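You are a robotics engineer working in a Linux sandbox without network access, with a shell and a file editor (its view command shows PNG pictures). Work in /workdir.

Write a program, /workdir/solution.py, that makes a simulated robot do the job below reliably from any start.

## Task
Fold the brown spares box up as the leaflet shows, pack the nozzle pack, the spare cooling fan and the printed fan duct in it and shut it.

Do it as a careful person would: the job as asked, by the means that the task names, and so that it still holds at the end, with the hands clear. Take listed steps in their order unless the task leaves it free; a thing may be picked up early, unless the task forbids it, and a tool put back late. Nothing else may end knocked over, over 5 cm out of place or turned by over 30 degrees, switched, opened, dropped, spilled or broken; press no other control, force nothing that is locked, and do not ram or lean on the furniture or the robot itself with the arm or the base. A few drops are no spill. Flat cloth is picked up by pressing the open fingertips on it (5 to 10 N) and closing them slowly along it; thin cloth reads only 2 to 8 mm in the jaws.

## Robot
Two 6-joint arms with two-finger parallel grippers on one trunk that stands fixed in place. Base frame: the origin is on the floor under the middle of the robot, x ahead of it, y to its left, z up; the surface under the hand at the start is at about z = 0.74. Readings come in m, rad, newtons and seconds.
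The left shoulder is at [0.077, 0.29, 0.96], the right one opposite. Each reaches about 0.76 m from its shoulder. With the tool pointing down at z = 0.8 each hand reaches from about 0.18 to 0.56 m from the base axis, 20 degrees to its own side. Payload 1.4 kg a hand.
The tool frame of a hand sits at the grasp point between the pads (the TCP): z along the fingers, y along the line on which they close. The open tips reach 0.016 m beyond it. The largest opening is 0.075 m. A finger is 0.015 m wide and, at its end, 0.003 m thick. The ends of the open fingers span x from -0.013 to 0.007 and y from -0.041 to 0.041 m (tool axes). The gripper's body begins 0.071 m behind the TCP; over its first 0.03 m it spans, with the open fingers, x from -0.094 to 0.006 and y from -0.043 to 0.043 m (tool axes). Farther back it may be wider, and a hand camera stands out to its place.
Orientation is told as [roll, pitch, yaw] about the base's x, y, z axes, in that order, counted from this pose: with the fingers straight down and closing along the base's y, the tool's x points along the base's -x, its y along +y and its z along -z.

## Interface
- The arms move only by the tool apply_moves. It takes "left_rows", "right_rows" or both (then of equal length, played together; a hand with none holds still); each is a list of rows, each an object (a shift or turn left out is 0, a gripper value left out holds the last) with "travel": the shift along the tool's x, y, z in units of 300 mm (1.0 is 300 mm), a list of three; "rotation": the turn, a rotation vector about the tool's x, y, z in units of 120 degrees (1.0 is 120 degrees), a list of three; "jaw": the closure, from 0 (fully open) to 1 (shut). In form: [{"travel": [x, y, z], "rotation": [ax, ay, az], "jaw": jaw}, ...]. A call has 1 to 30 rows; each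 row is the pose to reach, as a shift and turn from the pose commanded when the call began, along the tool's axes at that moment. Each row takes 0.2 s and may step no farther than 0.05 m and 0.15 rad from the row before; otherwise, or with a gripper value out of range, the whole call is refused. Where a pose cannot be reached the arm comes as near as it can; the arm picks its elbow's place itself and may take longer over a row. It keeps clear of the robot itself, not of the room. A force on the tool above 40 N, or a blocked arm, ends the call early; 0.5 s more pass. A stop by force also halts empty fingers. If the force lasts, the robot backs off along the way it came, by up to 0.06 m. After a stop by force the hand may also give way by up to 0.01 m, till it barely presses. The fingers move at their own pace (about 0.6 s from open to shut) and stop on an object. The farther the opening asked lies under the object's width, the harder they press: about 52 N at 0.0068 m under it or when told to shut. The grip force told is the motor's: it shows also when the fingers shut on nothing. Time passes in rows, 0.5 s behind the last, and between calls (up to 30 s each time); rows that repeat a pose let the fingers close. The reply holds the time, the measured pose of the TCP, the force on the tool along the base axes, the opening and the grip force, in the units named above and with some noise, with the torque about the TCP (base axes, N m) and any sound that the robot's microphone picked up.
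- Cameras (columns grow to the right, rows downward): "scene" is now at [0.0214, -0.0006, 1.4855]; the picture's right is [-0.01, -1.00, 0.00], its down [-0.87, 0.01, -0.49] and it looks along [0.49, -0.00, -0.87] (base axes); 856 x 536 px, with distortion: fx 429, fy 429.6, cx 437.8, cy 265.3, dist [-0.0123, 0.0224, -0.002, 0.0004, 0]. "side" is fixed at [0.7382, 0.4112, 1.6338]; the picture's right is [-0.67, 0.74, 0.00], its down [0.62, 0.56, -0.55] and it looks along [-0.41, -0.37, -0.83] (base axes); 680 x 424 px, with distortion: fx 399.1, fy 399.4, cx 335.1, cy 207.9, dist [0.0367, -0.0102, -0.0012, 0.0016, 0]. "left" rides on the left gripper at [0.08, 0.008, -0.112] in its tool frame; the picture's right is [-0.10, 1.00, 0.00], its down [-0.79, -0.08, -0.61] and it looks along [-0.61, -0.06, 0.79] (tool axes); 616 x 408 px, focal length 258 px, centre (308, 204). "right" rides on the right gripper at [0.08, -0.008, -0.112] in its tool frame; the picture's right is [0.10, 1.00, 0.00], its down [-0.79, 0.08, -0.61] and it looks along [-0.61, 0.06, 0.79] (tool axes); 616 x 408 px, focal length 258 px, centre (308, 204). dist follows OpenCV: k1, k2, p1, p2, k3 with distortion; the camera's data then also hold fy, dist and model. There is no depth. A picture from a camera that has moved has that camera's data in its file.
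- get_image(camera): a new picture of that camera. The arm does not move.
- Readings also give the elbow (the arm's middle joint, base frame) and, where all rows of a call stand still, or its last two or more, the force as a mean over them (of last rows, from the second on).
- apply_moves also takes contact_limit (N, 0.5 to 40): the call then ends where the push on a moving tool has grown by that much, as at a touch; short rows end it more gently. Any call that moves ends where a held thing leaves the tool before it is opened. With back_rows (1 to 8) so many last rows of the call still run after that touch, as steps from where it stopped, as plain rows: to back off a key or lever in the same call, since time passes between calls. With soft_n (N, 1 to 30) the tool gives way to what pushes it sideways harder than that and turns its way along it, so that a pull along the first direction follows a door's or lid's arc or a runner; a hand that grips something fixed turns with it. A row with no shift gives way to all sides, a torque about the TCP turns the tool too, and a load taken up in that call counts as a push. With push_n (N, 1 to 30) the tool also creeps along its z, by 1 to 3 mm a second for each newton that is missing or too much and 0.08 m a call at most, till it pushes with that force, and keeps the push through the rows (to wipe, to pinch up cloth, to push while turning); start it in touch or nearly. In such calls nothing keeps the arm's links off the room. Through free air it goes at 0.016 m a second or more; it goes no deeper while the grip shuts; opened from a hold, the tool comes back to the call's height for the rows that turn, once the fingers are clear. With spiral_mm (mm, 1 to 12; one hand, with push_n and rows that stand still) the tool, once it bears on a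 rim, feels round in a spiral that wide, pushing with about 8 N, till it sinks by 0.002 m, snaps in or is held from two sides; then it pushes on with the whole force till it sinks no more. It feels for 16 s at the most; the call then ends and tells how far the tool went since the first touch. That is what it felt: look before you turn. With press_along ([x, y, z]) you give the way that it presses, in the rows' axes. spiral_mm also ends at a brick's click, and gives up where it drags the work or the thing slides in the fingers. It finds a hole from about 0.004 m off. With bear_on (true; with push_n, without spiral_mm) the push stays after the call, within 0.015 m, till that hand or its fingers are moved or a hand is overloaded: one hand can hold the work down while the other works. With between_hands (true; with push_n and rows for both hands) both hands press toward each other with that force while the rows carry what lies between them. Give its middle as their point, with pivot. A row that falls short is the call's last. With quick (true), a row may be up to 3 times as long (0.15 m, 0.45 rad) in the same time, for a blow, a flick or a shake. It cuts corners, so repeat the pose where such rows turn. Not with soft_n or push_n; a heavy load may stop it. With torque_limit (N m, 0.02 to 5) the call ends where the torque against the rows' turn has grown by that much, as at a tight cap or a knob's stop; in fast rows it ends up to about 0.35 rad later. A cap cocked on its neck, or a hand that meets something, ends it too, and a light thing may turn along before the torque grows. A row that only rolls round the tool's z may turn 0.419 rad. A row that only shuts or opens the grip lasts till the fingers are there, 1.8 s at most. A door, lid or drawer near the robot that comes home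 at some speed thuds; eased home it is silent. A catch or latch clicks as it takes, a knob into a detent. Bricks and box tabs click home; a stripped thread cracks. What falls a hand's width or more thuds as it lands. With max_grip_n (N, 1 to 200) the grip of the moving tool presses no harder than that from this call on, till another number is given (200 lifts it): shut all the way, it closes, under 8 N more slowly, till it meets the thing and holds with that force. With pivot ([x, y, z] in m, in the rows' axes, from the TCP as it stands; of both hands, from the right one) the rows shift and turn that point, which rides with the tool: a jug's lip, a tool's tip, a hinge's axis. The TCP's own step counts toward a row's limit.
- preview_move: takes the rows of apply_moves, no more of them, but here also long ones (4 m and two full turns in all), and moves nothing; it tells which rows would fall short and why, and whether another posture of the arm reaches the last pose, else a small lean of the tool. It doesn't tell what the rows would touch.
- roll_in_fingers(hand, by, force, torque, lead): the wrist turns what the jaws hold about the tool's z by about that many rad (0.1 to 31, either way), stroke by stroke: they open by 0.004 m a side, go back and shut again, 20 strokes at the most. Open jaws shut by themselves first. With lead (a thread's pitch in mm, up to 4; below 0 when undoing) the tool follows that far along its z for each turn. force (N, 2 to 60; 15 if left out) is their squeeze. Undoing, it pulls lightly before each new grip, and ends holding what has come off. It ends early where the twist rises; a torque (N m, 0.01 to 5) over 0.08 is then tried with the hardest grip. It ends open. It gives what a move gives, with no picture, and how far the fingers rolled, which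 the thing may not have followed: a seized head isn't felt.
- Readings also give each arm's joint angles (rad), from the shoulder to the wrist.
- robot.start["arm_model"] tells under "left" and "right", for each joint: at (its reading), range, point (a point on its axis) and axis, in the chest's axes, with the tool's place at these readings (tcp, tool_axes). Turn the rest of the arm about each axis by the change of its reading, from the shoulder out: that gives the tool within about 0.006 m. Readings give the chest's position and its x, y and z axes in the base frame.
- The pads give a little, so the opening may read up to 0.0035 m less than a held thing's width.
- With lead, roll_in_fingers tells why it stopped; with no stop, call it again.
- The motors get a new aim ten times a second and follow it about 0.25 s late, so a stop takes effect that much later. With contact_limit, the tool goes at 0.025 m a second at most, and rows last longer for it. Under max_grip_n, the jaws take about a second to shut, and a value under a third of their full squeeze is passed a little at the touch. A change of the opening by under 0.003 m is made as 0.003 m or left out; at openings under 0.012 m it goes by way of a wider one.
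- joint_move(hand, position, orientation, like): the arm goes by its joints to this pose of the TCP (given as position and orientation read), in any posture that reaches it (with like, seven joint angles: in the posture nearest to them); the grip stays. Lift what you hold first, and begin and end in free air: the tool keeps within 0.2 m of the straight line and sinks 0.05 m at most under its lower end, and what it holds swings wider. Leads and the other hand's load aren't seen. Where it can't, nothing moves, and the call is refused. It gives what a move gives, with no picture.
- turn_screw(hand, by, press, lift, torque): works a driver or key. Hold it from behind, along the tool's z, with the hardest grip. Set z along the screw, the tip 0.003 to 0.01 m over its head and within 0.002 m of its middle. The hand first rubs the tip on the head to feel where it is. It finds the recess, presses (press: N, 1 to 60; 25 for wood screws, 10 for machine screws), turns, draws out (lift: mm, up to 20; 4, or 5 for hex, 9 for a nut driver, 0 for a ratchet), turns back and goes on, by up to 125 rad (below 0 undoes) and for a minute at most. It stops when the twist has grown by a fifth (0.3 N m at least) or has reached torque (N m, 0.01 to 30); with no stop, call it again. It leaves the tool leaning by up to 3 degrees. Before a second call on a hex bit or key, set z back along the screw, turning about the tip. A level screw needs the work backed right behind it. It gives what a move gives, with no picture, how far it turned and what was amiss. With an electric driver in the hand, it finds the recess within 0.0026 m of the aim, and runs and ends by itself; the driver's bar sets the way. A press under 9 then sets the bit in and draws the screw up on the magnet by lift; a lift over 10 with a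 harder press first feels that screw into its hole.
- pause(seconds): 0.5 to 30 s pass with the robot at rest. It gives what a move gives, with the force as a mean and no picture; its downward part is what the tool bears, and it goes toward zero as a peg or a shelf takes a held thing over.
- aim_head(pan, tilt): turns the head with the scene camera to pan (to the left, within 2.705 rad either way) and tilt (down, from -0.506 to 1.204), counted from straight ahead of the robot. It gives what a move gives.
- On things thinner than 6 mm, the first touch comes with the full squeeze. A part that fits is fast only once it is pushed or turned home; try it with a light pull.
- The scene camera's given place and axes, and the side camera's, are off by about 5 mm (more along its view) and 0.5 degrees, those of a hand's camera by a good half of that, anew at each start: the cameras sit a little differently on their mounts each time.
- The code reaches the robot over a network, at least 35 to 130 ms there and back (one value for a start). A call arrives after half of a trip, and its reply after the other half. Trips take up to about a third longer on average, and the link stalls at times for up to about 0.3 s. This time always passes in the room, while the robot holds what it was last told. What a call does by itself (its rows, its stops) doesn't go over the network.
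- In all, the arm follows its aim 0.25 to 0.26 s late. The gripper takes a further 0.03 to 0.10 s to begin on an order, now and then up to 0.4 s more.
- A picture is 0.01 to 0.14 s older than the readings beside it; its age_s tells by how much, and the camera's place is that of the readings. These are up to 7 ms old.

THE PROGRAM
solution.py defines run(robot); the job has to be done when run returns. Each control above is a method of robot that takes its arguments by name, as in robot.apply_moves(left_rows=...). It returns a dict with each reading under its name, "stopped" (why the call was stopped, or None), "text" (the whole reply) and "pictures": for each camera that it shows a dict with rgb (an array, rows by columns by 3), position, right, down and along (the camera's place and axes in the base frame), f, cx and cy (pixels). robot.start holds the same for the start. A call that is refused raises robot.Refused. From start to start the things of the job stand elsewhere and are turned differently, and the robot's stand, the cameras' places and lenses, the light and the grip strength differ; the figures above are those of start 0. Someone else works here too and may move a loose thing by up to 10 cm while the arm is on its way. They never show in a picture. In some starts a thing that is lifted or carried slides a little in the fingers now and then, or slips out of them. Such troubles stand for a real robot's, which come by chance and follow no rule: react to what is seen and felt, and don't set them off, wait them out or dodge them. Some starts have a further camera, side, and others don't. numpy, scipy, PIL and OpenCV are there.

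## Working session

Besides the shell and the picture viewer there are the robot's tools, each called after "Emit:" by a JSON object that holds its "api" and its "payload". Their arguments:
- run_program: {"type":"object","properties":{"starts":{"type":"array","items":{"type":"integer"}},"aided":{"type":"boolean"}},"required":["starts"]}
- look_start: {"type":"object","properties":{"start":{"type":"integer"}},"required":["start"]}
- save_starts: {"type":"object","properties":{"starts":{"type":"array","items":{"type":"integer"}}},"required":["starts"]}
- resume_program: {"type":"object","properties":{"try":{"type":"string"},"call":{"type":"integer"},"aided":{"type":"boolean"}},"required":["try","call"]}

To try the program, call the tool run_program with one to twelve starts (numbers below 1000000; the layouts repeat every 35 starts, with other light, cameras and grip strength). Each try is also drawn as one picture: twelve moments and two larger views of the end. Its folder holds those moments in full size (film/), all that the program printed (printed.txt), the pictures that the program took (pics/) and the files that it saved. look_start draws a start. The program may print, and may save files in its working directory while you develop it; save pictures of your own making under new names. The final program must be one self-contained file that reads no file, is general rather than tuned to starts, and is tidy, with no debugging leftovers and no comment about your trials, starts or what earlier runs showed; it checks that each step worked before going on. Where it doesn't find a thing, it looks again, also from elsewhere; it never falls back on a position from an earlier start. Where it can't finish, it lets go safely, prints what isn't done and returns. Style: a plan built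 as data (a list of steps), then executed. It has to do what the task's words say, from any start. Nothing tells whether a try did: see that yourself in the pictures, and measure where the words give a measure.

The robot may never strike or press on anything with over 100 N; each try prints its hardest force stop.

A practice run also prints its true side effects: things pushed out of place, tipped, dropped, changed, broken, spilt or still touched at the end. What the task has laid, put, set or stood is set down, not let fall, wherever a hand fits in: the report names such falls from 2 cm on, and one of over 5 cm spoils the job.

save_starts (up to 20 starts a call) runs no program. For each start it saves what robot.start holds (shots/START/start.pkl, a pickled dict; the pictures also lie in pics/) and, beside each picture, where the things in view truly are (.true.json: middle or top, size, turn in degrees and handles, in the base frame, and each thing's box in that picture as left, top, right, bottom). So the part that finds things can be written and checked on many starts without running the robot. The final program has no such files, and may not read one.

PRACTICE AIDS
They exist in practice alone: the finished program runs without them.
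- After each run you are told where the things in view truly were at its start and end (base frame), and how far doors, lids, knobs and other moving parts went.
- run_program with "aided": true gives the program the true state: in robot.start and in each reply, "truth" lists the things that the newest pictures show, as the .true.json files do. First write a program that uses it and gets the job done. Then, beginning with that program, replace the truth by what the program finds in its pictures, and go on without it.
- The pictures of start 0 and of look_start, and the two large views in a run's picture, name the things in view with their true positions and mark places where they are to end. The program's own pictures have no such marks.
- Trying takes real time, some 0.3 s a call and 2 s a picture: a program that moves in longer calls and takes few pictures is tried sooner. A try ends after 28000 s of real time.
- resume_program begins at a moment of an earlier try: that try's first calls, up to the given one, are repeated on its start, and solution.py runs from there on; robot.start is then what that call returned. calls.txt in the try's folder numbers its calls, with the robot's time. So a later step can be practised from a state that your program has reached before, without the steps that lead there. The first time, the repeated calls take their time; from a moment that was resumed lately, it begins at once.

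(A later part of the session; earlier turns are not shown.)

```bash
cd /workdir && cat src/60_fold.py
```

```text
# ---------------------------------------------------------------- folding

SETTING = 10          # seconds for which a crease is held bent


def rest_angle(peak):
    """Where a crease springs back to after it was held at this angle."""
    return max(0.0, 0.61 * peak - 2.3)


def peak_for(rest):
    return (rest + 2.3) / 0.61


def pinch_course(length, start, inset, most_lean, peak):
    """Panel angle, lean of the hand and gap (degrees, mm) while a panel is pinched up.

    One fingertip presses on the card inset mm inside the crease. The other finger takes the panel's edge, and
    the hand leans over so that the edge need not slide on it until the panel is steep enough to do so.
    """
    def edge(angle):
        return np.array([inset + length * cos(angle) + 1.4 * sin(angle), length * sin(angle) - 1.4 * cos(angle) - 1.4])

    course, height = [], max(edge(start)[1], 0)
    for angle in np.arange(start, peak + 2, 2.0):
        corner = edge(angle)
        lean = np.degrees(np.arctan2(corner[1], corner[0]) - np.arcsin(min(1, height / norm(corner))))
        if lean > most_lean and angle - most_lean < 42:
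            break
        lean = min(max([lean, min(angle - 55, 30)] + [row[1] for row in course[-1:]]), most_lean)
        closing = np.array([cos(lean), sin(lean)])
        if corner @ closing < 4:
            break
        across = (inset * sin(angle) + 1.4 + 1.4 * cos(angle)) / sin(angle - lean) if angle > 90 + lean else np.inf
        course.append((angle, lean, across if angle > 90 + lean else corner @ closing))
    return course


def held(box, name, spot, heading, flip, gap=0.0):
    """The hand with a panel between its pads: tips at spot, fingers toward heading (mm and degrees, lying flat)."""
    axes = box.turns[INDEX[name]]
    R = tool_axes(axes @ (cos(heading), sin(heading), 0), closing=flip * axes[:, 2])
    return Pose(box.at(*spot, 0, on=name) + 0.006 * R[:, 0], R, gap)


class Folder(Surveyor):
    """Folds single creases."""

    def __init__(self, robot):
        super().__init__(robot)
        self.lane = None      # how far inside the table's edge the box has to lie at least, and its best x and y
        self.tried = []       # pinches made; one that has to be made again is made in another way if it can be

    def plan_pinch(self, hand, name, length, start, insets, peak, places, leans):
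        """The way of pinching that gets the panel farthest: inset, place along the crease, finger, pitch, lean."""
        ways, touching = [], moved_by(name)
        for inset, along, inner, pitch in product(insets, places, (1, -1), (0, -15, -30)):
            crease = Crease(self.box, name, along)
            for lean in leans:
                course = pinch_course(length, start, inset, lean, peak)
                rows = course[:-1:8] + course[-1:]
                wide = self.pinch_pose(crease, inset, inner, pitch, (0, rows[0][1], rows[0][2] + 12), 22, 0.3 * (start < 9))
                poses = [self.pinch_pose(crease, inset, inner, pitch, row, 22) for row in rows]
                ease = self.ease(hand, [wide] + poses, touching)
                if ease:
                    score = min(course[-1][0], peak) + 40 * min(ease, 0.3) - abs(pitch) / 5 - abs(along) / 20
                    score -= 15 * self.tried.count((name, round(start / 15), inner, pitch))
                    ways.append((score - abs(inset - insets[0]) / 3, inset, along, inner, pitch, lean))
                    break
        if not ways:
            raise OutOfReach(f"the {hand} arm does not reach the {name}")
        return max(ways)[1:]

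    @staticmethod
    def pinch_pose(crease, inset, inner, pitch, row, press=0.0, share=0.0, brace=0.0):
        """The hand presses (N), with a share of that on the outer finger, and braces inward so as not to slip."""
        angle, lean, gap = row
        force = -press * (crease.up + np.interp(angle, (80, 120), (0, brace)) * crease.out)
        return Pose(crease.at(-inset, 0, 1.4), crease.astride(90 + lean, inner, pitch), min(gap / 1000, OPEN), inner,
                    force, np.cross(crease.way(lean) * share * gap / 1000, force))

    def pinch(self, hand, name, length, peak, insets, places=(0,), steepest=60):
        """One stroke that bends a panel up from card that lies on the table; returns the angle reached."""
        start = max(0.0, self.box[name])
        leans = [lean for lean in (60, 50, 45, 40, 35, 30, 25, 20) if lean <= min(steepest, 45 if start < 9 else 60)]
        inset, along, inner, pitch, lean = self.plan_pinch(hand, name, length, start, insets, peak, places, leans)
        course = pinch_course(length, start, inset, lean, peak)
        brace = min(0.3, 0.1 * sum(way[0] == name and way[1] > 4 for way in self.tried))
        self.tried.append((name, round(start / 15), inner, pitch))
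        log('  pinch',name,f'start {start:.0f} inset {inset:.0f} b{brace:.1f}',along,inner,pitch,lean,np.round(course[-1]))

        def pose(row, *load):
            return self.pinch_pose(crease, inset, inner, pitch, row, *load, brace=brace)

        def extent(box):
            corners = np.vstack([box.corners(n) for n in moved_by(name) if abs(AXIS[INDEX[n]] @ AXIS[INDEX[name]]) > 0.5])
            return ((corners - crease.origin) @ np.column_stack([crease.out, crease.up])).max(0) * 1000

        crease = Crease(self.box, name, along)
        width, height = extent(self.box)
        wide = (*course[0][:2], max(course[0][2], inset + width) + 12)
        aside = crease.out * max(0, wide[2] - 75) / 1000
        over = crease.up * (height + 22) / 1000 + aside
        self.go(hand, pose(wide).changed(over))
        self.look(hand)
        crease = Crease(self.box, name, along)
        flat = 0.2 * (start < 9)
        self.belief.unsettle(name)
        self.follow(0.005, **{hand: [pose(wide).changed(over), pose(wide).changed(0.005 * crease.up + aside),
                                     pose(wide).changed(0.003 * crease.up), pose(wide).changed(-0.001 * crease.up),
                                     pose(wide, 22, 1.5 * flat)]})
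        self.follow(0.002, 10, 0.006, **{hand: [pose(course[0], 22, flat)] * 3})
        trace('bite',self,hand)
        rest, lean = rest_angle(course[-1][0]), course[-1][1]
        width, height = extent(self.box.folded(**{name: rest}))
        loose = (rest, 0.4 * lean, min(74, inset + max(width, 0) + 14))
        away = pose(loose).changed(crease.up * (max(height, length) + 15) / 1000)
        try:
            self.follow(0.006, 10, 0.005, **{hand: [pose(row, 22) for row in course[2:-1:3] + course[-1:]]})
            trace('bent',self,hand)
            self.wait(SETTING)
            self.follow(**{hand: [pose((0, lean, course[-1][2] + 6), 15), pose(loose, 12), pose(loose), away]})
        except Setback:
            self.follow(**{hand: [self.goal[hand].by(inner).changed(0.004 * crease.up, gap=OPEN), away.changed(0.01 * Z, gap=OPEN)]})
        trace('off',self,hand)
        self.belief.loosen(0.006, 2)
        if course[-1][0] > 130:
            self.belief.expect(10, **{ear: self.box[ear] for ear in moved_by(name)[1:]})
        return course[-1][0]

    def raise_panel(self, hand, name, length, rest, enough, inside=(3, 45), beyond=10, **options):
        """Pinch a panel up till it stays at an angle of enough or more, aiming at rest."""
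        for _ in range(8):
            start = max(0.0, self.box[name])
            if start >= enough:
                return
            beyond += 6 * (start > enough - 12)
            inset = inside[0] if start < 9 else np.clip(63 - length * cos(start), *inside)
            insets = [inset] + [inset - less for less in (8, 16) if inset - less > inside[0]]
            peak = peak_for(rest) + beyond if rest < 92 or start > 50 else 105
            peak = self.pinch(hand, name, length, peak, insets, **options)
            self.gauge(hand, name, min(start, 60), max(start, rest_angle(peak - 0.8 * beyond)))
        if self.box[name] < enough:
            raise Setback(f"the {name} does not stay up")

    def grip_card(self, hand, wide, shut):
        """Move in on a panel with the fingers apart and shut them on its faces."""
        self.follow(0.005, **{hand: [wide.changed(-0.03 * wide.R[:, 2]), wide]})
        self.follow(0.004, **{hand: [shut] * 3})
        trace('grip %.1f' % (self.arms[hand].gap*1e3),self,hand)
        if not 0.0007 < self.arms[hand].gap < 0.005:
            raise Setback("the fingers have missed the card")

    def plan_ear(self, hand, name, peak, holds):
        """The grip on an ear's faces that turns it farthest, its angles and the arm's postures."""
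        sx, sy = np.sign(PIVOT[INDEX[name], :2])
        ways, start = [], self.box[name]
        for pitch, flip in product((0, 12, -12, 24, -24), (1, -1)):
            grip = (sx * 117, sy * 106), 90 + 90 * sx + pitch, flip
            for first in (start, start + 12, start + 24):
                angles = np.linspace(first, peak, int((peak - first) / 8) + 2)
                poses = [held(self.box.folded(**{name: a}), name, *grip, CARD) for a in angles]
                postures, margins = self.rehearse(hand, poses, moved_by(name))
                if len(postures) > 2:
                    room = min(self.plan_pin(OTHER[hand], *holds, postures[::3])[0], 0.3)
                    score = angles[len(postures) - 1] + 20 * min(margins[-1], 0.3) - (first - start) / 4 - abs(pitch) / 5
                    ways.append((score + 30 * room + 1000 * min(room, 0), -len(ways), grip, angles[:len(postures)], postures))
                    break
        if not ways:
            raise OutOfReach(f"the {hand} arm does not reach the {name}")
        return max(ways)[2:]

    def bend_ear(self, hand, name, peak):
        """Grip an ear by its faces and turn it inward while the other hand holds the box; returns the angle reached."""
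        side, sx = "side" + name[-1], np.sign(PIVOT[INDEX[name], 0])
        holds = [(-sx * 55, -92, 1.4), (-sx * 72, -100, 1.4)], (-35, -45, -20)
        grip, angles, postures = self.plan_ear(hand, name, peak, holds)
        log('  bend',name,fm(np.hstack(grip)),np.round(angles[[0,-1]]))

        def pose(angle, gap=0.0, back=0.0, upright=True):
            there = held(self.box.folded(**{name: angle, side: 88 if upright else self.box[side]}), name, *grip, gap)
            return there.changed(-back * there.R[:, 2], force=-2 * Z * (upright and not gap))

        wide = 0.024 + (angles[0] - self.box[name]) / 900
        self.go(hand, pose(angles[0], wide, 0.035, False))
        self.pin(OTHER[hand], holds[0], 10, holds[1], postures[::3])
        self.look(hand)
        self.belief.unsettle(name)
        self.grip_card(hand, pose(angles[0], wide, upright=False), pose(angles[0], upright=False))
        self.follow(**{hand: [pose(angle) for angle in angles]})
        trace('bent',self,'lr')
        self.wait(SETTING)
        rest = max(rest_angle(angles[-1]), angles[0])
        self.follow(**{hand: [pose(angle) for angle in np.linspace(angles[-1], rest, 6)]})
        self.follow(**{hand: [pose(rest, 0.024)] * 3 + [pose(rest, 0.024, 0.035)]})
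        self.unpin(OTHER[hand])
        self.park(OTHER[hand])
        trace('off',self,hand)
        self.belief.loosen(0.005, 2, 3)
        return angles[-1]

    def fold_ear(self, hand, name):
        for _ in range(4):
            start = self.box[name]
            if start > 82:
                return
            peak = self.bend_ear(hand, name, peak_for(92))
            self.gauge(hand, name, start, max(start, rest_angle(peak)))
        if self.box[name] <= 82:
            raise Setback(f"the {name} does not stay in")

    def box_course(self):
        """The box on its way to lying square in its lane, within easy reach and clear of board and leaflet."""
        box, (inside, x, y) = self.box, self.lane
        middle = box.at(*BLANK_MIDDLE)
        rim = (np.einsum("nij,nj->ni", box.turns[EDGE_PANEL], EDGE_POINT) + box.shifts[EDGE_PANEL] - middle)[::4] @ box.R
        xs, ys = self.table_edge + np.arange(inside, 0.3, 0.01), np.arange(0.08, 0.42, 0.01)
        grid, course = np.array(list(product(xs, ys, [middle[2]]))), []
        handy = np.array([x, y + BLANK_MIDDLE[1] / 1000, middle[2]])
        for yaw in np.linspace(box.yaw, 0, int(abs(box.yaw) / 10) + 2)[1:]:
            R = about(Z, yaw)
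            room = [block_distance(grid[:, None] + rim @ R.T, *self.room.blocks[name]) for name in ("board", "leaflet")]
            cost = norm((grid - handy) * (2, 1, 0)) + 30 * np.maximum(0.025 - np.min(room, (0, 2)), 0)
            course.append(Box(grid[cost.argmin()] - R @ BLANK_MIDDLE / 1000, R, box.angles))
        return course

    def slide_box(self, hand, course):
        """Grip a raised side and take the box along as much of the course as the arm can."""
        def poses(name, along, pitch, flip):
            sx = AWAY[INDEX[name], 0]
            return [held(box, name, (sx * 119, along), 90 + 90 * sx + pitch, flip) for box in [self.box] + course]

        def worth(way):
            postures, margins = self.rehearse(hand, poses(*way))
            return len(postures) + min(margins[-1], 0.4) - abs(way[2]) / 300 - abs(way[1]) / 600 if postures else 0

        sides = [name for name in ("sideL", "sideR") if self.box[name] > 25]
        way = max(product(sides, (0, 25, -25), (0, 20, -20), (1, -1)), key=worth)
        count = int(worth(way) + 0.2)
        log('  slide',way,count,len(course),fm(course[-1].p,1e3))
        if count < 2:
            raise Setback(f"the {hand} arm cannot move the box")

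        def opened(pose, back):
            return pose.changed(-back * pose.R[:, 2], gap=0.03)

        self.go(hand, opened(poses(*way)[0], 0.04))
        self.look(hand)
        stroke = poses(*way)[:count]
        self.grip_card(hand, opened(stroke[0], 0), stroke[0])
        self.follow(0.006, **{hand: [pose.changed(force=-Z) for pose in stroke[1:]]})
        trace('slid',self,hand)
        self.follow(**{hand: [opened(stroke[-1], 0)] * 3 + [opened(stroke[-1], 0.04)]})
        self.belief.place(*course[count - 2].p[:2], course[count - 2].yaw, 0.008, 4)
        self.look(hand)
        trace('off',self,hand)

    def lay_box(self, hand, *lane):
        self.lane = lane
        for _ in range(6):
            course = self.box_course()
            if abs(self.box.yaw) < 5 and (abs(course[-1].p - self.box.p) < (0.012, 0.03, 1)).all():
                return
            self.slide_box(hand, course)
        raise Setback("the box does not slide into place")

    def pin_pose(self, spot, yaw, lean, pitch):
        return Pose(self.box.at(*spot), self.box.R @ about(X, -lean) @ about(Z, yaw) @ about(Y, pitch) @ DOWN, 0.0)

    def plan_pin(self, hand, spots, leans, others=(), boxes=()):
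        """The worth and the way of holding the box down on one of these spots (mm), leaning toward the lid by one of leans.

        The hand stays clear of the other arm in the postures others, and of the box as it will be in boxes.
        """
< truncated lines 275-286 >
...[2] - leans[0]) / 300 - abs(way[1]) / 1500

        return max((worth(way), way) for way in product(spots, (0, 45, -45, 180, 135, -135), leans, (0, -15, -30)))

    def pin(self, hand, spots, push, leans, others=(), boxes=()):
        """Hold the box down with the shut fingertips."""
        worth, way = self.plan_pin(hand, spots, leans, [*others, self.arms[OTHER[hand]].q], boxes)
        log('  pin',way,round(worth,2))
        if worth < -0.05:
            raise OutOfReach(f"the {hand} hand finds no place to hold the box down")
        aside = 0.0
        for _ in range(4):
            self.go(hand, self.pin_pose(*way).changed(0.04 * Z))
            self.look(hand, share=0.3)
            there = self.pin_pose(*way).changed(aside * self.box.R[:, 1])
            self.follow(0.005, **{hand: [there.changed(0.015 * Z), there.changed(-0.002 * Z),
                                         there.changed(force=-push * Z)]})
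            trace('pinned',self,hand)
            here = self.here(hand).changed(gap=0.0)
            if here.tip[2] > there.tip[2] - 0.012:
                return
            aside -= 0.003 * np.sign((here.tip - there.tip) @ self.box.R[:, 1])
            self.goal[hand] = here
            self.follow(0.005, **{hand: here.changed(0.09 * Z)})
            self.belief.loosen(0.006, 2)
        raise Setback(f"the {hand} hand slips off the box")

    def unpin(self, hand):
        there = self.goal[hand].changed(force=(0, 0, 0))
        self.follow(0.005, **{hand: [there, there.changed(0.02 * Z), there.changed(0.03 * Z - 0.04 * there.R[:, 2])]})

    def staple(self, hand):
        """Push the front wall upright with one finger, roll its inner wall down with the other and squeeze them."""
        wall = min(self.box["front"], 60)

        def poses(finger, lean, pitch):
            crease, out = Crease(self.box, "front", -15), []
            for w in (wall - 12, wall, 65, 77, 89):
                tilt, over = np.interp(w, (53, 89), (38, 28)), np.interp(w, (53, 89), (0.008, 0.012))
                R, tip = crease.astride(90 - tilt, finger, pitch), crease.at(55.6, w, -1.4) - over * crease.way(max(w, 90 - tilt))
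                out.append(Pose(tip, R, 0.034, -finger))
            for t, i, reach, tilt, gap, inward, down in ((0, 112, 29, 28, 0.035, 2, 2), (0, 128, 33, (28 + lean) / 2, 0.034, 1, 5),
                                                         (20, 132, 36, lean, 0.023, 0, 7)):
                tip = self.box.folded(front=89, top=t, inner=i).at(-15, -124.7 - reach, -1.4, on="inner")
                R = crease.astride(90 - tilt, finger, pitch)
                out.append(Pose(tip, R, gap, finger, self.box.R @ (0, inward, -down)))
            out.append(Pose(crease.at(18, 90, 3), R, 0.008, force=-4 * Z))
            return [out[0].changed(0.06 * crease.way(52))] + out

        way = max(product((1, -1), (0, 10, 20), (-45, -35)),
                  key=lambda w: min(self.ease(hand, poses(*w)), 0.3) - w[1] / 100)
        log('  staple',way,self.ease(hand, poses(*way)))
        self.go(hand, poses(*way)[0].changed(gap=0.05))
        self.look(hand)
        stroke = poses(*way)
        self.belief.unsettle("front", "top", "inner")
        self.follow(**{hand: stroke[:2]})
        for pose in stroke[2:-4]:
            self.insist(hand, pose, 4, 0.003)
            trace('wall '+fm(self.box.R.T@self.goal[hand].force,1,1),self,hand)
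        self.follow(0.002, **{hand: stroke[-4:-2]})
        trace('tuck',self,hand)
        self.wait(1)
        self.follow(0.002, **{hand: stroke[-2:]})
        trace('close',self,hand)
        self.follow(0.003, bite=0.009, **{hand: [stroke[-1]] * 3})
        self.wait(3)
        trace('squeeze',self,hand)
        self.unpin(OTHER[hand])
        loose = stroke[-1].changed(-0.004 * Z, gap=0.014, force=(0, 0, 0))
        self.follow(0.002, **{hand: [self.here(hand).changed(gap=0.014), loose]})
        trace('loose',self,hand)
        self.belief.expect(3, sideL=89, sideR=89, fearL=90, fearR=90)
        self.belief.expect(4, front=89, top=50, inner=121)

    def press_ridge(self, hand):
        """Press the top of the roll down with the slanted edge of the shut fingers."""
        other = self.other_balls(hand)

        def pose(along, heading, lean):
            toward = self.box.R @ (cos(heading), sin(heading), 0)
            R = tool_axes(-Z * cos(lean) - toward * sin(lean), camera=-toward)
            return Pose(self.box.at(along, -63.5, 54) , R, 0.0)

        def worth(way):
            postures, margins = self.rehearse(hand, [pose(*way)], ("front", "top", "inner", "fearL", "fearR"))
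            if not postures:
                return -1
            room = self.room.clearance(hand, postures[0], 0.0, other=other)
            return min(margins[0], 0.3) + 10 * min(room, 0.03)

        way = max(product((70, 55), range(50, 131, 20), (22,)), key=worth)
        log('  press',way,worth(way))
        there = pose(*way)
        back = there.changed(0.025 * Z + 0.04 * self.box.R[:, 1])
        self.go(hand, back)
        self.look(hand)
        self.belief.unsettle("front", "top", "inner")
        holder, holding = OTHER[hand], self.goal[OTHER[hand]]

        def land(outward):
            here, spot = self.here(hand), pose(*way).changed(-outward * self.box.R[:, 1])
            self.persist(hand, here.changed(max(0, spot.tip[2] + 0.012 - here.tip[2]) * Z, gap=0.0), 0.004)
            self.follow(0.004, **{hand: [spot.changed(0.012 * Z), spot.changed(-0.002 * Z)]})
            return spot

        def press(push):
            self.persist(hand, there.changed(-0.003 * Z, force=-push * Z), 0.003)
            self.wait(2)
            trace('press %d' % push,self,'lr')

        def close(gap):
            self.persist(holder, holding.changed(gap=gap), 0.002, 5)

        there = land(0.0)
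        press(22)
        for gap, push in ((0.0103, 26), (0.0095, 26), (0.0087, 28), (0.0079, 28), (0.0095, 32)):
            if self.here(hand).tip[2] < there.tip[2] - 0.02:
                close(0.014)
                there = land(0.003)
                press(22)
            close(gap)
            press(push)
            if "click" in self.heard:
                close(0.016)
                if (self.here(hand).tip - there.tip) @ self.box.R[:, 1] > 0.003:
                    there = land(0.003)
                press(30)
                press(33)
                break
        self.follow(0.003, **{hand: [there, there.changed(0.012 * Z), back, back.changed(self.box.R @ (0, 0.07, 0.04))]})
        free = self.here(holder).changed(gap=0.03)
        if "click" not in self.heard:
            free = free.changed(-0.014 * self.box.R[:, 1], gap=OPEN)
        self.follow(0.004, **{holder: [free] * 3 + [free.changed(0.06 * Z)]})
        trace('off',self,'lr')

    def lift_lid(self, hand):
        """Lift the lid by its flap, so that the back wall's crease gives and a finger finds room behind the lid."""
        flap = self.box["flap"]
        if self.box["back"] > 22:
            return

        def stages(steepest):
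            ways = np.linspace((self.box["back"], self.box["lid"]), (steepest - flap + 6, 6), 6)
            return [self.box.folded(back=b, lid=l, flap=min(flap, steepest - b - l)) for b, l in ways]

        def worth(way):
            steepest, *grip = way
            poses = [held(box, "flap", *grip, CARD) for box in stages(steepest)]
            return min(self.ease(hand, poses, moved_by("back")), 0.25) + steepest / 300 - abs(grip[1] + 90) / 500

        steepest, *grip = way = max(product((125, 115), [(0, 272), (-30, 272)], (-90, -75, -60, -105), (1, -1)), key=worth)
        log('  back',way,worth(way))
        postures = self.rehearse(hand, [held(box, "flap", *grip, CARD) for box in stages(steepest)], moved_by("back"))[0]
        self.pin(OTHER[hand], [(0, -5, 1.4), (30, -10, 1.4), (-30, -10, 1.4)], 12, (-20, -30), postures[-1:])

        def pose(box, gap=0.0, back=0.0):
            there = held(box, "flap", *grip, gap)
            return there.changed(-back * there.R[:, 2])

        self.go(hand, pose(self.box, 0.024, 0.035))
        self.look(hand)
        way = stages(steepest)
        self.belief.unsettle("back", "lid")
        self.grip_card(hand, pose(way[0], 0.024), pose(way[0]))
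        self.follow(**{hand: [pose(box) for box in way[1:]]})
        trace('lift',self,'lr')
        self.wait(SETTING)
        rest = self.box.folded(back=rest_angle(way[-1]["back"]) - 6, lid=0)
        self.follow(**{hand: [pose(way[-2]), pose(rest)]})
        self.follow(**{hand: [pose(rest, 0.045)] * 3 + [pose(rest, 0.045, 0.04)]})
        self.unpin(OTHER[hand])
        trace('off',self,'lr')
        self.belief.expect(6, back=rest["back"], lid=0, flap=flap)
        self.look(hand)
        if self.box["back"] < 20:
            raise Setback("the lid does not stay lifted")

    def sweep(self, hand, last):
        """Push the lid from behind till the back wall stands and the lid's crease is at the last angle."""
        back, lid = self.box["back"], min(self.box["lid"], last - 10)
        lever = np.interp(lid, (30, 45), (1, 0.4))      # a lid bent too far would catch its wings on the ears
        course = [(back, lid, 105 * lever), ((back + 90) / 2, lid + 3 * lever, 100 * lever),
                  (88, lid + 8 * lever, 80 * lever), (90, max(lid + 8, min(last - 8, 42)), 52), (88, last, 46)]

        def poses(finger, pitch):
            out = []
            for k, (b, l, reach) in enumerate(course):
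                reach = min(reach, (40 + 49 * cos(b)) / max(sin(b + l - 90), 0.1))    # the rear finger stays behind the box
                tip = self.box.folded(back=b, lid=l).at(0, 118.1 + reach, -1.4, on="lid")
                R = Crease(self.box, "back").astride(np.interp(b + l, (40, 110), (40, 48)), finger, pitch)
                out.append(Pose(tip, R, 0.062 if k < 4 else 0.055, finger))
            behind = out[0].changed(self.box.R @ (0, 0.035, 0))
            return [behind.changed(self.box.R @ (0, 0.02, 0.04)), behind] + out

        way = max(product((1, -1), (0, -15, -30)), key=lambda w: min(self.ease(hand, poses(*w), moved_by("back")), 0.3) + w[1] / 300)
        postures = self.rehearse(hand, poses(*way), moved_by("back"))[0]
        log('  sweep',way,self.ease(hand, poses(*way), moved_by("back")))
        self.pin(OTHER[hand], [(0, -64.3, 50.4)], 10, (-45, -40), postures[-1:],
                 [self.box.folded(back=88, lid=angle) for angle in (last - 15, last)])
        self.go(hand, poses(*way)[0])
        stroke = poses(*way)
        self.belief.unsettle("back", "lid")
        self.follow(**{hand: stroke[:4]})
        trace('swept',self,'lr')
        for pose in stroke[4:]:
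            miss = self.insist(hand, pose, 4)
            trace('swept '+fm(self.box.R.T@self.goal[hand].force,1,1),self,'lr')
            if norm(miss) > 0.018:
                raise Setback("the lid does not give way")
        self.belief.expect(2, back=88)
        self.belief.expect(6, lid=last)

    def stand_lid(self, hand):
        self.sweep(hand, 38)
        self.wait(SETTING)
        here = self.goal[hand].changed(force=(0, 0, 0))
        self.follow(**{hand: here.changed(self.box.R @ (0, 0.13, 0.02))})
        self.unpin(OTHER[hand])
        trace('off',self,'lr')
        self.belief.expect(6, back=47, lid=20)
        self.view(hand)
        self.look(hand)
        if self.box["back"] < 38:
            raise Setback("the back wall does not stay up")

    def tuck_flap(self, hand):
        """Push the flap's edge in over the front wall with the side of the fingers, and let the other hand shut the lid."""
        pusher = OTHER[hand]
        out, block = self.goal[hand].changed(force=(0, 0, 0)), self.goal[pusher]

        def pitched(y, z, lean, pitch):
            return Pose(self.box.at(0, y, z), self.box.R @ about(X, lean) @ about(Y, pitch) @ DOWN, 0.0)

        paddle = partial(pitched, pitch=max((0, -10, -20, -30), key=lambda pitch: pitch / 300 + min(
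            self.ease(hand, [pitched(-100, 70, 15, pitch), pitched(-55, 63, 15, pitch)]), 0.25)))
        log('  paddle',paddle.keywords)

        def cradle(lid, forward, down):
            return block.changed(tip=self.box.folded(back=89, lid=lid).at(0, 162, -1.4, on="lid"), force=self.box.R @ (0, -forward, -down))

        def lid_angle():
            tip = self.here(pusher).by(block.finger).tip - Crease(self.box, "lid").origin
            return np.degrees(np.arctan2(norm(tip[:2] @ self.box.R[:2, 1:2]), tip[2] - CARD / 2))

        def feed(firmness):
            """Push the edge in, hold it there with this force (N) to spare, and tell whether the lid then goes down."""
            self.follow(0.003, **{pusher: cradle(66, 0.5, 2.5), hand: paddle(-88, 74, 15)})
            for y, z, push in ((-72, 68, 1), (-61, 64, 1.5)):
                self.follow(0.003, **{pusher: cradle(66, push, 2.5)})
                self.insist(hand, paddle(y, z, 17), 5, 0.003)
                trace('flap '+fm(self.box.R.T@self.goal[hand].force,1,1),self,'lr')
            self.insist(hand, paddle(-60, 57, 17), 5, 0.003)
            trace('low '+fm(self.box.R.T@self.goal[hand].force,1,1),self,'lr')
            rubbing = self.goal[hand].changed(force=self.goal[hand].force + firmness * self.box.R[:, 1])
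            for down in (5, 7, 9, 12, 15, 18):
                self.follow(0.003, **{pusher: cradle(72, 1.5, down), hand: rubbing})
                self.follow(0.004, **{hand: [rubbing.changed(self.box.R[:, 0] * by) for by in (0.012, -0.012, 0)]})
                trace('push %d %.0f' % (down, lid_angle()),self,'lr')
                if lid_angle() > 79:
                    return True
                if (rubbing.tip - self.here(hand).tip) @ self.box.R[:, 1] > 0.008:
                    break
            self.follow(0.003, **{pusher: cradle(56, 0.5, 1)})
            self.follow(0.003, **{hand: paddle(-100, 70, 15)})
            trace('back',self,'lr')
            return False

        self.follow(0.005, **{pusher: cradle(66, 0.5, 2.5)})
        self.follow(0.005, **{hand: [out, out.changed(self.box.R @ (0, -0.03, 0.012)), paddle(-100, 70, 15)]})
        with suppress(Setback):
            self.look(hand)
        log('  tuck',fm([self.box["lid"],self.box["flap"],self.box['back']]))
        self.belief.unsettle("back", "lid")
        if not any(feed(firmness) for firmness in (1, 2, 3)):
            raise Setback("the flap does not go in")
        self.follow(0.004, **{hand: paddle(-92, 66, 25), pusher: cradle(82, 0, 6)})
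        trace('out',self,'lr')
        for down in (6, 8, 10, 12):
            self.follow(0.002, **{pusher: cradle(90, 0, down)})
            trace('home %.0f' % lid_angle(),self,'lr')
            if lid_angle() > 89:
                break
        self.wait(SETTING)
        free = self.here(pusher).by(block.finger)
        self.follow(0.003, **{pusher: [free, free.changed(0.004 * Z, gap=OPEN), free.changed(self.box.R @ (0, 0.05, 0.04), gap=OPEN)]})
        trace('off',self,'lr')
```

```bash
cd /workdir && cat src/40_belief.py; sed -n 272,290p src/60_fold.py
```

```text
# ---------------------------------------------------------------- what is known of box, arms and cameras

def layout():
    sizes = [("box", 6), ("creases", len(NAMES)), ("scene", 6)]
    sizes += [((hand, name), 6) for hand in HANDS for name in ERRORS]
    ends = np.cumsum([size for _, size in sizes])
    return {key: slice(end - size, end) for (key, size), end in zip(sizes, ends)}, ends[-1]


SLOT, STATES = layout()


class Belief:
    """A Kalman filter over the box's pose and creases and the errors of arms and cameras."""

    def __init__(self, arms):
        self.arms = arms
        self.box = Box([0.4, 0, TABLE + CARD / 2], np.eye(3), np.zeros(len(NAMES)))
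        self.P = np.eye(STATES) * 1e-12
        self.locked = []      # creases that can no longer move
        self.forget_scene()
        for hand in HANDS:
            for name, spread in ERRORS.items():
                self.doubt(SLOT[hand, name], spread)
        self.seen_at = {hand: arms[hand].q.copy() for hand in HANDS}

    def doubt(self, slot, spread):
        """Forget these states but for the given spread."""
        self.P[slot, :] = self.P[:, slot] = 0
        self.P[slot, slot] = np.diag(np.square(spread) + 1e-12)

    def forget_scene(self):
        self.scene = np.zeros(6)
        self.doubt(SLOT["scene"], [0.005, 0.005, 0.007, 0.009, 0.009, 0.009])

    def place(self, x, y, yaw, shift=0.008, twist=2.0):
        """The box lies on the table about here."""
        self.box = Box([x, y, TABLE + CARD / 2], about(Z, yaw), self.box.angles)
        self.doubt(SLOT["box"], [shift, shift, 0.0003, 0.002, 0.002, np.radians(twist)])

    def loosen(self, shift, twist, bend=2):
        """The box may have slid (m, degrees), and its raised panels may have been nudged (degrees)."""
        self.P[SLOT["box"], SLOT["box"]] += np.diag([shift, shift, 0, 0, 0, np.radians(twist)]) ** 2
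        raised = [abs(self.box[name]) > 6 and name not in self.locked for name in NAMES]
        self.P[SLOT["creases"], SLOT["creases"]] += np.diag(np.radians(bend) * np.array(raised)) ** 2

    def distrust_arms(self):
        """What was learnt of the arms' errors may be partly wrong."""
        for hand, (name, spread) in product(HANDS, ERRORS.items()):
            self.P[SLOT[hand, name], SLOT[hand, name]] += np.diag(np.square(0.1 * spread))

    def expect(self, spread, **degrees):
        self.box = self.box.folded(**degrees)
        for name in degrees:
            i = SLOT["creases"].start + INDEX[name]
            self.doubt(slice(i, i + 1), [np.radians(spread)])

    def lock(self, *names):
        """These creases are held square from now on."""
        self.expect(0.3, **dict.fromkeys(names, 89.7))
        self.locked += names

    def unsettle(self, *names):
        """These creases are about to be bent, and may end at any angle."""
        self.expect(30, **{name: self.box[name] for name in names})

    def spread(self, name):
        i = SLOT["creases"].start + INDEX[name]
        return np.degrees(np.sqrt(self.P[i, i]))

    def snapshot(self):
        return self.box, self.scene, {hand: dict(arm.errors) for hand, arm in self.arms.items()}, self.P.copy()

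    def go_back(self, snapshot):
        self.shift_from(snapshot, np.zeros(STATES))
        self.P = snapshot[3].copy()

    def shift_from(self, snapshot, dx):
        box, scene, errors, _ = snapshot
        move = dx[SLOT["box"]]
        self.box = Box(box.p + move[:3], turn(move[3:]) @ box.R, box.angles + dx[SLOT["creases"]])
        self.scene = scene + dx[SLOT["scene"]]
        for hand, arm in self.arms.items():
            arm.errors = {name: errors[hand][name] + dx[SLOT[hand, name]] for name in ERRORS}

    def fade_play(self, hand):
        """What a picture told of an arm's play holds only near that posture."""
        arm, slot = self.arms[hand], SLOT[hand, "play"]
        kept = 0.9 * np.exp(-norm(arm.q - self.seen_at[hand]) / 0.3)
        self.P[slot, :] *= kept
        self.P[:, slot] *= kept
        self.P[slot, slot] += np.diag(ERRORS["play"] ** 2) * (1 - kept ** 2)
        arm.errors["play"] = arm.errors["play"] * kept
        self.seen_at[hand] = arm.q.copy()

    def set_camera(self, camera, name):
        """Put the camera where it truly is; return how it moves with each state."""
        J = np.zeros((6, STATES))
        if name not in HANDS:
            camera.p, camera.R = camera.told[0] + self.scene[:3], turn(self.scene[3:]) @ camera.told[1]
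            J[:, SLOT["scene"]] = np.eye(6)
            return J
        arm = self.arms[name]
        p, R, points, axes = arm.true_chain(arm.q, arm.aim)
        mount = arm.errors["mount"]
        camera.p, camera.R = p + R @ (arm.eye + mount[:3]), R @ turn(mount[3:]) @ arm.eye_axes
        joints = arm.jacobian(camera.p, points, axes)
        J[:, SLOT[name, "zero"]] = J[:, SLOT[name, "play"]] = joints
        J[:, SLOT[name, "flex"]] = joints * arm.load(arm.q, arm.aim)
        J[:, SLOT[name, "mount"]] = np.kron(np.eye(2), R)
        J[:, SLOT[name, "foot"]] = np.block([[np.eye(3), -skew(camera.p - points[0])], [np.zeros((3, 3)), np.eye(3)]])
        return J

    def box_rows(self, edges, camera_moves):
        """Pixels that each edge point moves outward per unit of each state."""
        box, pull, points = self.box, edges.pull, edges.points
        H = -np.c_[pull, np.cross(points - edges.camera.p, pull)] @ camera_moves
        H[:, SLOT["box"]] += np.c_[pull, np.cross(points - box.p, pull)]
        for i in range(1, len(NAMES)):
            pivot, axis = box.turns[i] @ PIVOT[i] + box.shifts[i], box.turns[i] @ AXIS[i]
            H[:, SLOT["creases"].start + i] = np.cross(points - pivot, pull) @ axis * CARRIES[i, edges.panel]
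        return H

    def refine(self, measure, radii):
        """Fit the states to what measure(radius, P) finds, searching ever more narrowly."""
        start, dx, P = self.snapshot(), np.zeros(STATES), self.P
        prior = np.linalg.inv(self.P)
        for radius in radii:
            H, offsets, noise, searched = measure(radius, self.P)
            found = np.isfinite(offsets)
            H, offsets, noise, step = H[found], offsets[found], noise[found], np.zeros(STATES)
            for _ in range(5):
                weight = 1 / (1 + ((offsets - H @ step) / np.maximum(0.7, searched[found] / 4)) ** 2) / noise ** 2
                P = np.linalg.inv(H.T * weight @ H + prior)
                step = P @ (H.T * weight @ offsets - prior @ dx)
            dx = dx + step
            self.shift_from(start, dx)
        self.P = (P + P.T) / 2

    def see_box(self, camera, name, hidden=None):
        """Take in a picture; return the box's edges in it."""
        def measure(radius, P):
            camera_moves = self.set_camera(camera, name)
            edges = Edges(camera, self.box, hidden)
            if len(edges.uv) == 0:
                return np.zeros((0, STATES)), np.zeros(0), np.zeros(0), np.zeros(0)
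            H = self.box_rows(edges, camera_moves)
            searched = np.clip(2.5 * np.sqrt((H @ P * H).sum(1)), 3, radius)
            return H, edges.offsets(searched), np.where(edges.on_card, 2.0, 1.0), searched

        self.refine(measure, (40, 28, 20, 14, 9, 6, 4, 3, 3) if name in HANDS else (12, 9, 6, 4, 3, 3))
        self.set_camera(camera, name)
        return Edges(camera, self.box, hidden)

    def see_best(self, camera, name, guesses, hidden):
        """Take in a picture under that one of several guesses which it bears out best."""
        start, results = self.snapshot(), []
        for guess in guesses:
            self.go_back(start)
            guess()
            edges = self.see_box(camera, name, hidden)
            results.append((merit(edges.fits()), self.snapshot(), edges))
        _, best, edges = max(results, key=itemgetter(0))
        self.go_back(best)
        return edges

    def reseat(self, edges, name, hidden):
        """Where a picture fits poorly, try whether the box has been shifted."""
        def shifted(x, y):
            self.loosen(0.006, 3)
            self.box = Box(self.box.p + (x, y, 0), self.box.R, self.box.angles)

        fits, start = edges.fits(), self.snapshot()
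        if fits.sum() < 0.62 * len(fits):
            shifts = [partial(shifted, *shift) for shift in ((0, 0), (0.01, 0), (-0.01, 0), (0, 0.01), (0, -0.01))]
            moved = self.see_best(edges.camera, name, shifts, hidden)
            if merit(moved.fits()) > merit(fits) + 0.15 * len(fits):
                log('    reseat',fits.sum(),moved.fits().sum(),fm(self.box.p-start[0].p,1e3))
                return moved
            self.go_back(start)
            self.set_camera(edges.camera, name)
        return edges

    def mend(self, edges, name, hidden, suspects):
        """Try the suspect panel, or those of several that the picture does not bear out, at all other angles."""
        def own(edges):
            return edges.fits()[edges.panel == INDEX[crease]]

        def share(edges):
            return (own(edges).sum() + 2) / (len(own(edges)) + 4)

        for crease in suspects:
            if crease in self.locked or len(suspects) > 1 and share(edges) > 0.3:
                continue
            start = self.snapshot()
            self.set_camera(edges.camera, name)
            boxes = [self.box.folded(**{crease: angle}) for angle in range(-50, 121, 5)]
            boxes = [box for box in boxes if box.corners(crease)[:, 2].min() > TABLE - 0.002]
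            angle = max(boxes or [self.box], key=lambda box: merit(Edges(edges.camera, box, hidden).fits(4.5)))[crease]
            if abs(angle - self.box[crease]) > 7:
                self.loosen(0.001, 0.5, 3)
                self.expect(4, **{crease: angle})
                mended = self.see_box(edges.camera, name, hidden)
                gain = merit(mended.fits()) - merit(edges.fits())
                more = mended.fits().sum() - edges.fits().sum()
                if share(mended) > 0.55 and min(gain, more - 6) > 0 and gain + merit(own(mended)) - merit(own(edges)) > 24:
                    log('    mend',crease,f'{start[0][crease]:.0f}>{self.box[crease]:.0f} share {share(mended):.2f} gain',gain)
                    edges = mended
                else:
                    self.go_back(start)
                    self.set_camera(edges.camera, name)
        return edges

    def see_fingers(self, camera, hand):
        """The open fingertips show how the hand's camera sits on its mount."""
        arm = self.arms[hand]
        tips, along = finger_edges(arm.gap)

        def measure(radius, _):
            self.set_camera(camera, hand)
            p, R = arm.pose()
            points = tips @ R.T + p
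            uv, normal, pull = camera.across(points, along @ R.T, unit(np.cross(points - camera.p, along @ R.T)))
            steps, rgb = camera.profiles(uv, normal, radius + 2)
            light, searched = rgb.sum(-1), np.full(len(uv), radius)
            slope = light[:, 2:] - light[:, :-2]
            H = np.zeros((len(uv), STATES))
            H[:, SLOT[hand, "mount"]] = -np.c_[pull @ R, np.cross(points - camera.p, pull) @ R]
            offsets = best_peaks(steps[1:-1], slope, slope / (light[:, :-2] + 60), searched, 0.2)
            return H, offsets, np.full(len(uv), 0.8), searched

        self.refine(measure, (14, 9, 5, 3, 3))



        The hand stays clear of the other arm in the postures others, and of the box as it will be in boxes.
        """
        others = [balls(self.arms[OTHER[hand]], q, 0.04) for q in others]

        def worth(way):
            there = self.pin_pose(*way).changed(0.003 * Z)
            postures, margins = self.rehearse(hand, [there], ())
            if not postures:
                return -2
            points = balls(self.arms[hand], postures[0], 0.0)
            aloof = norm(points - there.tip) > 0.02
            room = min([self.room.clearance(hand, postures[0], 0.0, other=other) for other in others]
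                       + [(box.distance(points) - RADII)[aloof].min() + 0.01 for box in boxes])
            return min(margins[0], 0.3) + 20 * min(room, 0.02) + way[3] / 300 - abs(way[2] - leans[0]) / 300 - abs(way[1]) / 1500

        return max((worth(way), way) for way in product(spots, (0, 45, -45, 180, 135, -135), leans, (0, -15, -30)))

    def pin(self, hand, spots, push, leans, others=(), boxes=()):
```

```bash
cd /workdir && cat src/50_rig.py
```

```text
# ---------------------------------------------------------------- moving

class Pose:
    """A pose of the tool, told by the tip of one finger (-1, 1) or the middle between the tips (0)."""

    def __init__(self, tip, R, gap=OPEN, finger=0, force=(0, 0, 0), torque=(0, 0, 0)):
        self.tip, self.R, self.gap, self.finger = np.array(tip, float), R, gap, finger
        self.force, self.torque = np.array(force, float), np.array(torque, float)

    @property
    def point(self):
        return np.array([0.001, self.finger * max(self.gap, 0) / 2, REACH])

    @property
    def p(self):
        return self.tip - self.R @ self.point

    def changed(self, shift=(0, 0, 0), **changes):
        return Pose(**{**vars(self), "tip": self.tip + shift, **changes})

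    def by(self, finger):
        """The same pose, told by another finger."""
        return self.changed(self.R[:, 1] * (finger - self.finger) * self.gap / 2, finger=finger)

    def toward(self, other, share):
        start = vars(self.by(other.finger))
        blend = {key: start[key] + (value - start[key]) * share for key, value in vars(other).items() if key != "R"}
        return Pose(R=self.R @ turn(rotvec(self.R.T @ other.R) * share), **blend)


def tool_axes(fingers, camera=None, closing=None):
    """Tool axes from the fingers' direction and roughly where the camera sits or the jaws close."""
    z = unit(fingers)
    y = unit(np.cross(z, camera)) if closing is None else unit(closing - z * (z @ closing))
    return np.column_stack([np.cross(y, z), y, z])


DOWN = tool_axes(-Z, camera=-X)


class Rig:
    """The robot, moved by joint paths and by true poses."""

    def __init__(self, robot):
        self.robot = robot
        self.arms = {hand: Arm(hand, robot.start) for hand in HANDS}
        self.belief, self.room = Belief(self.arms), Room(self.arms)
        self.goal = {hand: self.here(hand) for hand in HANDS}
        self.gains = {name: white_balance(picture) for name, picture in robot.start["pictures"].items()}
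        self.heard = ""

    @property
    def box(self):
        return self.belief.box

    def here(self, hand):
        arm = self.arms[hand]
        p, R = arm.pose()
        return Pose(p + R @ (0.001, 0, REACH), R, arm.gap)

    def take(self, reply):
        for arm in self.arms.values():
            arm.read(reply)
        self.heard += " ".join(line for line in reply["text"].splitlines() if line.startswith("heard"))
        return reply

    def play(self, paths, **options):
        """Run through joint paths {hand: [(readings, gap), ...]}, a row for each entry."""
        while any(paths.values()):
            paths = {hand: self.paced(hand, path) for hand, path in paths.items()}
            count = max(len(path) for path in paths.values())
            paths = {hand: path + path[-1:] * (count - len(path)) for hand, path in paths.items()}
            rows = {hand + "_rows": self.arms[hand].rows(path[:30]) for hand, path in paths.items()}
            reply = self.take(self.robot.apply_moves(**rows, **options))
            short = re.search(r"\(row (\d+):.*short by", reply["text"])
            if reply["stopped"] and not short:
                for hand, arm in self.arms.items():
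                    arm.aim_here()
                    arm.adrift, self.goal[hand] = True, self.here(hand)
                raise (Slipped if "left the tool" in reply["stopped"] else Setback)(reply["stopped"])
            if short:
                for hand in paths:
                    arm = self.arms[hand]
                    arm.wanted, arm.aim, arm.aim_pose = arm.aims[min(int(short[1]), len(arm.aims)) - 1]
                    arm.adrift, self.goal[hand] = True, self.here(hand)
                raise Setback("a move fell short")
            paths = {hand: path[30:] for hand, path in paths.items()}

    def paced(self, hand, path):
        """The path with rows put in wherever a step would be too long."""
        arm, out = self.arms[hand], []
        last, last_pose = arm.wanted, arm.chain(arm.wanted)
        for q, gap in path:
            p, R = arm.chain(q)[:2]
            count = int(max(norm(p - last_pose[0]) / 0.036, norm(rotvec(last_pose[1].T @ R)) / 0.11,
                            abs(q - last).max() / 0.14)) + 1
            out += [(last + (q - last) * k / count, gap) for k in range(1, count + 1)]
            last, last_pose = q, (p, R)
        return out

    def joint_path(self, hand, poses):
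        arm, path = self.arms[hand], []
        q = arm.q
        for pose in poses:
            q, short = arm.solve(pose.p, pose.R, q)
            if short > 0.03:
                raise OutOfReach(f"the {hand} arm does not reach")
            aim = q + arm.straining(q, pose.tip, pose.force, pose.torque)
            path.append((np.clip(aim, arm.limits[0] + 0.01, arm.limits[1] - 0.01), pose.gap))
        return path

    def follow(self, step=0.008, squeeze=200, bite=0.0, **routes):
        """Take each hand through its poses in straight lines, by about step (m) a row.

        The jaws aim bite (m) under the poses' gap, and press with squeeze (N) at most.
        """
        routes = {hand: [self.goal[hand]] + (r if isinstance(r, list) else [r]) for hand, r in routes.items()}
        legs = max(len(r) for r in routes.values())
        routes = {hand: r + r[-1:] * (legs - len(r)) for hand, r in routes.items()}
        dense = {hand: [] for hand in routes}
        for k in range(legs - 1):
            count = int(max(max(norm(a.p - b.p), 0.06 * norm(rotvec(a.R.T @ b.R)), abs(a.gap - b.gap) / 2,
                                norm(a.force - b.force) * step / 4) / step
                            for a, b in (r[k:k + 2] for r in routes.values()))) + 1
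            for hand, r in routes.items():
                dense[hand] += [r[k].toward(r[k + 1], (j + 1) / count) for j in range(count)]
        paths = {hand: self.joint_path(hand, poses) for hand, poses in dense.items()}
        self.goal.update({hand: r[-1] for hand, r in routes.items()})
        self.play({hand: [(q, gap - bite) for q, gap in path] for hand, path in paths.items()}, max_grip_n=squeeze)

    def persist(self, hand, pose, step, rows=1):
        """Go to the pose even though what the fingers touch gives way meanwhile."""
        for _ in range(3):
            with suppress(Slipped):
                return self.follow(step, **{hand: [pose] * rows})

    def insist(self, hand, pose, most, step=0.005, **grip):
        """Go to the pose against a resistance of up to `most` N; returns how far it is missed."""
        force = self.goal[hand].force
        for _ in range(4):
            self.follow(step, **grip, **{hand: pose.changed(force=force)})
            miss = pose.tip - self.here(hand).by(pose.finger).tip
            if norm(miss) < 0.002 or norm(force) > 0.99 * most:
                break
            force = force + 0.8 * self.arms[hand].stiffness(pose.tip) @ miss
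            force *= min(1, most / norm(force))
        return miss

    def wait(self, seconds):
        self.take(self.robot.pause(seconds=seconds))

    def swing(self, hand, postures, gap):
        """Go by the joints through these postures."""
        path, last = [], self.arms[hand].wanted
        for q in postures:
            count = int(abs(q - last).max() / 0.1) + 1
            path += [(last + (q - last) * k / count, gap) for k in range(1, count + 1)]
            last = q
        self.play({hand: path})
        self.goal[hand] = self.here(hand)

    def other_balls(self, hand):
        other = self.arms[OTHER[hand]]
        return balls(other, other.q, other.gap)

    def posture(self, hand, pose, within=0.001):
        """Readings that reach the pose, or None."""
        arm = self.arms[hand]
        bearing = np.arctan2(*(pose.p - arm.points[0])[1::-1])
        for seed in (arm.q, arm.facing(bearing)):
            q, short = arm.solve(pose.p, pose.R, seed)
            if short < within:
                return q
        return None

    def bears(self, hand, q, pose):
        """Whether the arm can be aimed as far beyond the posture as the pose's force needs."""
        arm = self.arms[hand]
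        if not pose.force.any():
            return True
        strain = arm.straining(q, pose.tip, pose.force, pose.torque)
        room = block_distance(balls(arm, q + strain, pose.gap), *TRUNK) - RADII
        return abs(strain).max() < 0.44 and room.min() > 0.005

    def rehearse(self, hand, poses, touching=NAMES):
        """Postures for as many of the poses as the arm can go through, and its least margin up to each.

        The hand may touch the panels named in touching, and those that lie flat.
        """
        arm, q = self.arms[hand], self.posture(hand, poses[0])
        postures, margins, touching = [], [1.0], [*touching, *self.box.flat()]
        for pose in poses if q is not None else ():
            before = q
            q, short = arm.solve(pose.p, pose.R, q)
            margin = min((q - arm.limits[0]).min(), (arm.limits[1] - q).min(), (q[2] - 0.15) / 2,
                         30 * self.room.clearance(hand, q, pose.gap),
                         0.06 + 20 * (self.box.distance(balls(arm, q, pose.gap), touching) - RADII).min())
            if short > 0.001 or abs(q - before).max() > 1.2 or margin < 0.06 or not self.bears(hand, q, pose):
                break
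            postures.append(q)
            margins.append(min(margin, margins[-1]))
        return postures, margins[1:]

    def ease(self, hand, poses, touching=NAMES):
        """The least margin with which an arm goes through all these poses, 0 if it cannot."""
        postures, margins = self.rehearse(hand, poses, touching)
        return margins[-1] if len(postures) == len(poses) else 0.0

    def go(self, hand, pose):
        """Bring the hand to the pose through free air."""
        q = self.posture(hand, pose, 0.01)
        if q is None:
            raise OutOfReach(f"the {hand} arm does not reach")
        self.go_to_posture(hand, q, pose.gap)
        self.goal[hand] = pose

    def go_to_posture(self, hand, q, gap):
        arm = self.arms[hand]
        way = self.room.route(hand, arm.wanted, q, max(gap, arm.gap), self.box, self.other_balls(hand))
        self.swing(hand, way, gap)
        if arm.adrift:
            p, R = arm.aim_pose
            angles = Rotation.from_matrix(R @ np.diag([-1.0, 1.0, -1.0])).as_euler("xyz")
            self.take(self.robot.joint_move(hand=hand, position=p.tolist(), orientation=angles.tolist(),
                                            like=np.insert(arm.aim, 2, 0).tolist()))
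            arm.adrift = False

    def look(self, name, guesses=(lambda: None,), suspects=(), share=0.45):
        """Take in a picture of the box; one that does not bear out where the box should be changes nothing."""
        camera, belief = self.picture(name), self.belief
        before = belief.snapshot()
        edges = belief.see_best(camera, name, guesses, self.room.hides)
        if name in HANDS:
            edges = belief.mend(belief.reseat(edges, name, self.room.hides), name, self.room.hides, suspects)
        fits = edges.fits()
        seen_log(self,name,before,edges,fits)
        if fits.sum() < max(25, share * len(fits)):
            belief.go_back(before)
            raise Setback("the box is not as it was thought to be")
        return camera

    def gauge(self, hand, name, low, high):
        """Look how far a crease stands, which should be somewhere from low to high."""
        angles = np.linspace(high, low, int((high - low) / 18) + 2)
        self.look(hand, [partial(self.belief.expect, 8, **{name: angle}) for angle in angles], [name])
        return self.box[name]

    def picture(self, name):
        camera = Camera(self.robot.get_image(camera=name)["pictures"][name], self.gains[name])
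        if name in HANDS:
            arm = self.arms[name]
            R = camera.R @ arm.eye_axes.T
            p, _, points, axes = arm.chain(arm.q)
            crept = np.r_[camera.p - R @ arm.eye - arm.told[0], rotvec(R @ arm.told[1].T)]
            arm.q = arm.q + np.linalg.lstsq(arm.jacobian(p, points, axes), crept, rcond=0.02)[0]
            arm.told = camera.p - R @ arm.eye, R
            self.belief.fade_play(name)
        self.belief.set_camera(camera, name)
        camera.mark_robot(self.room.hides)
        return camera
```

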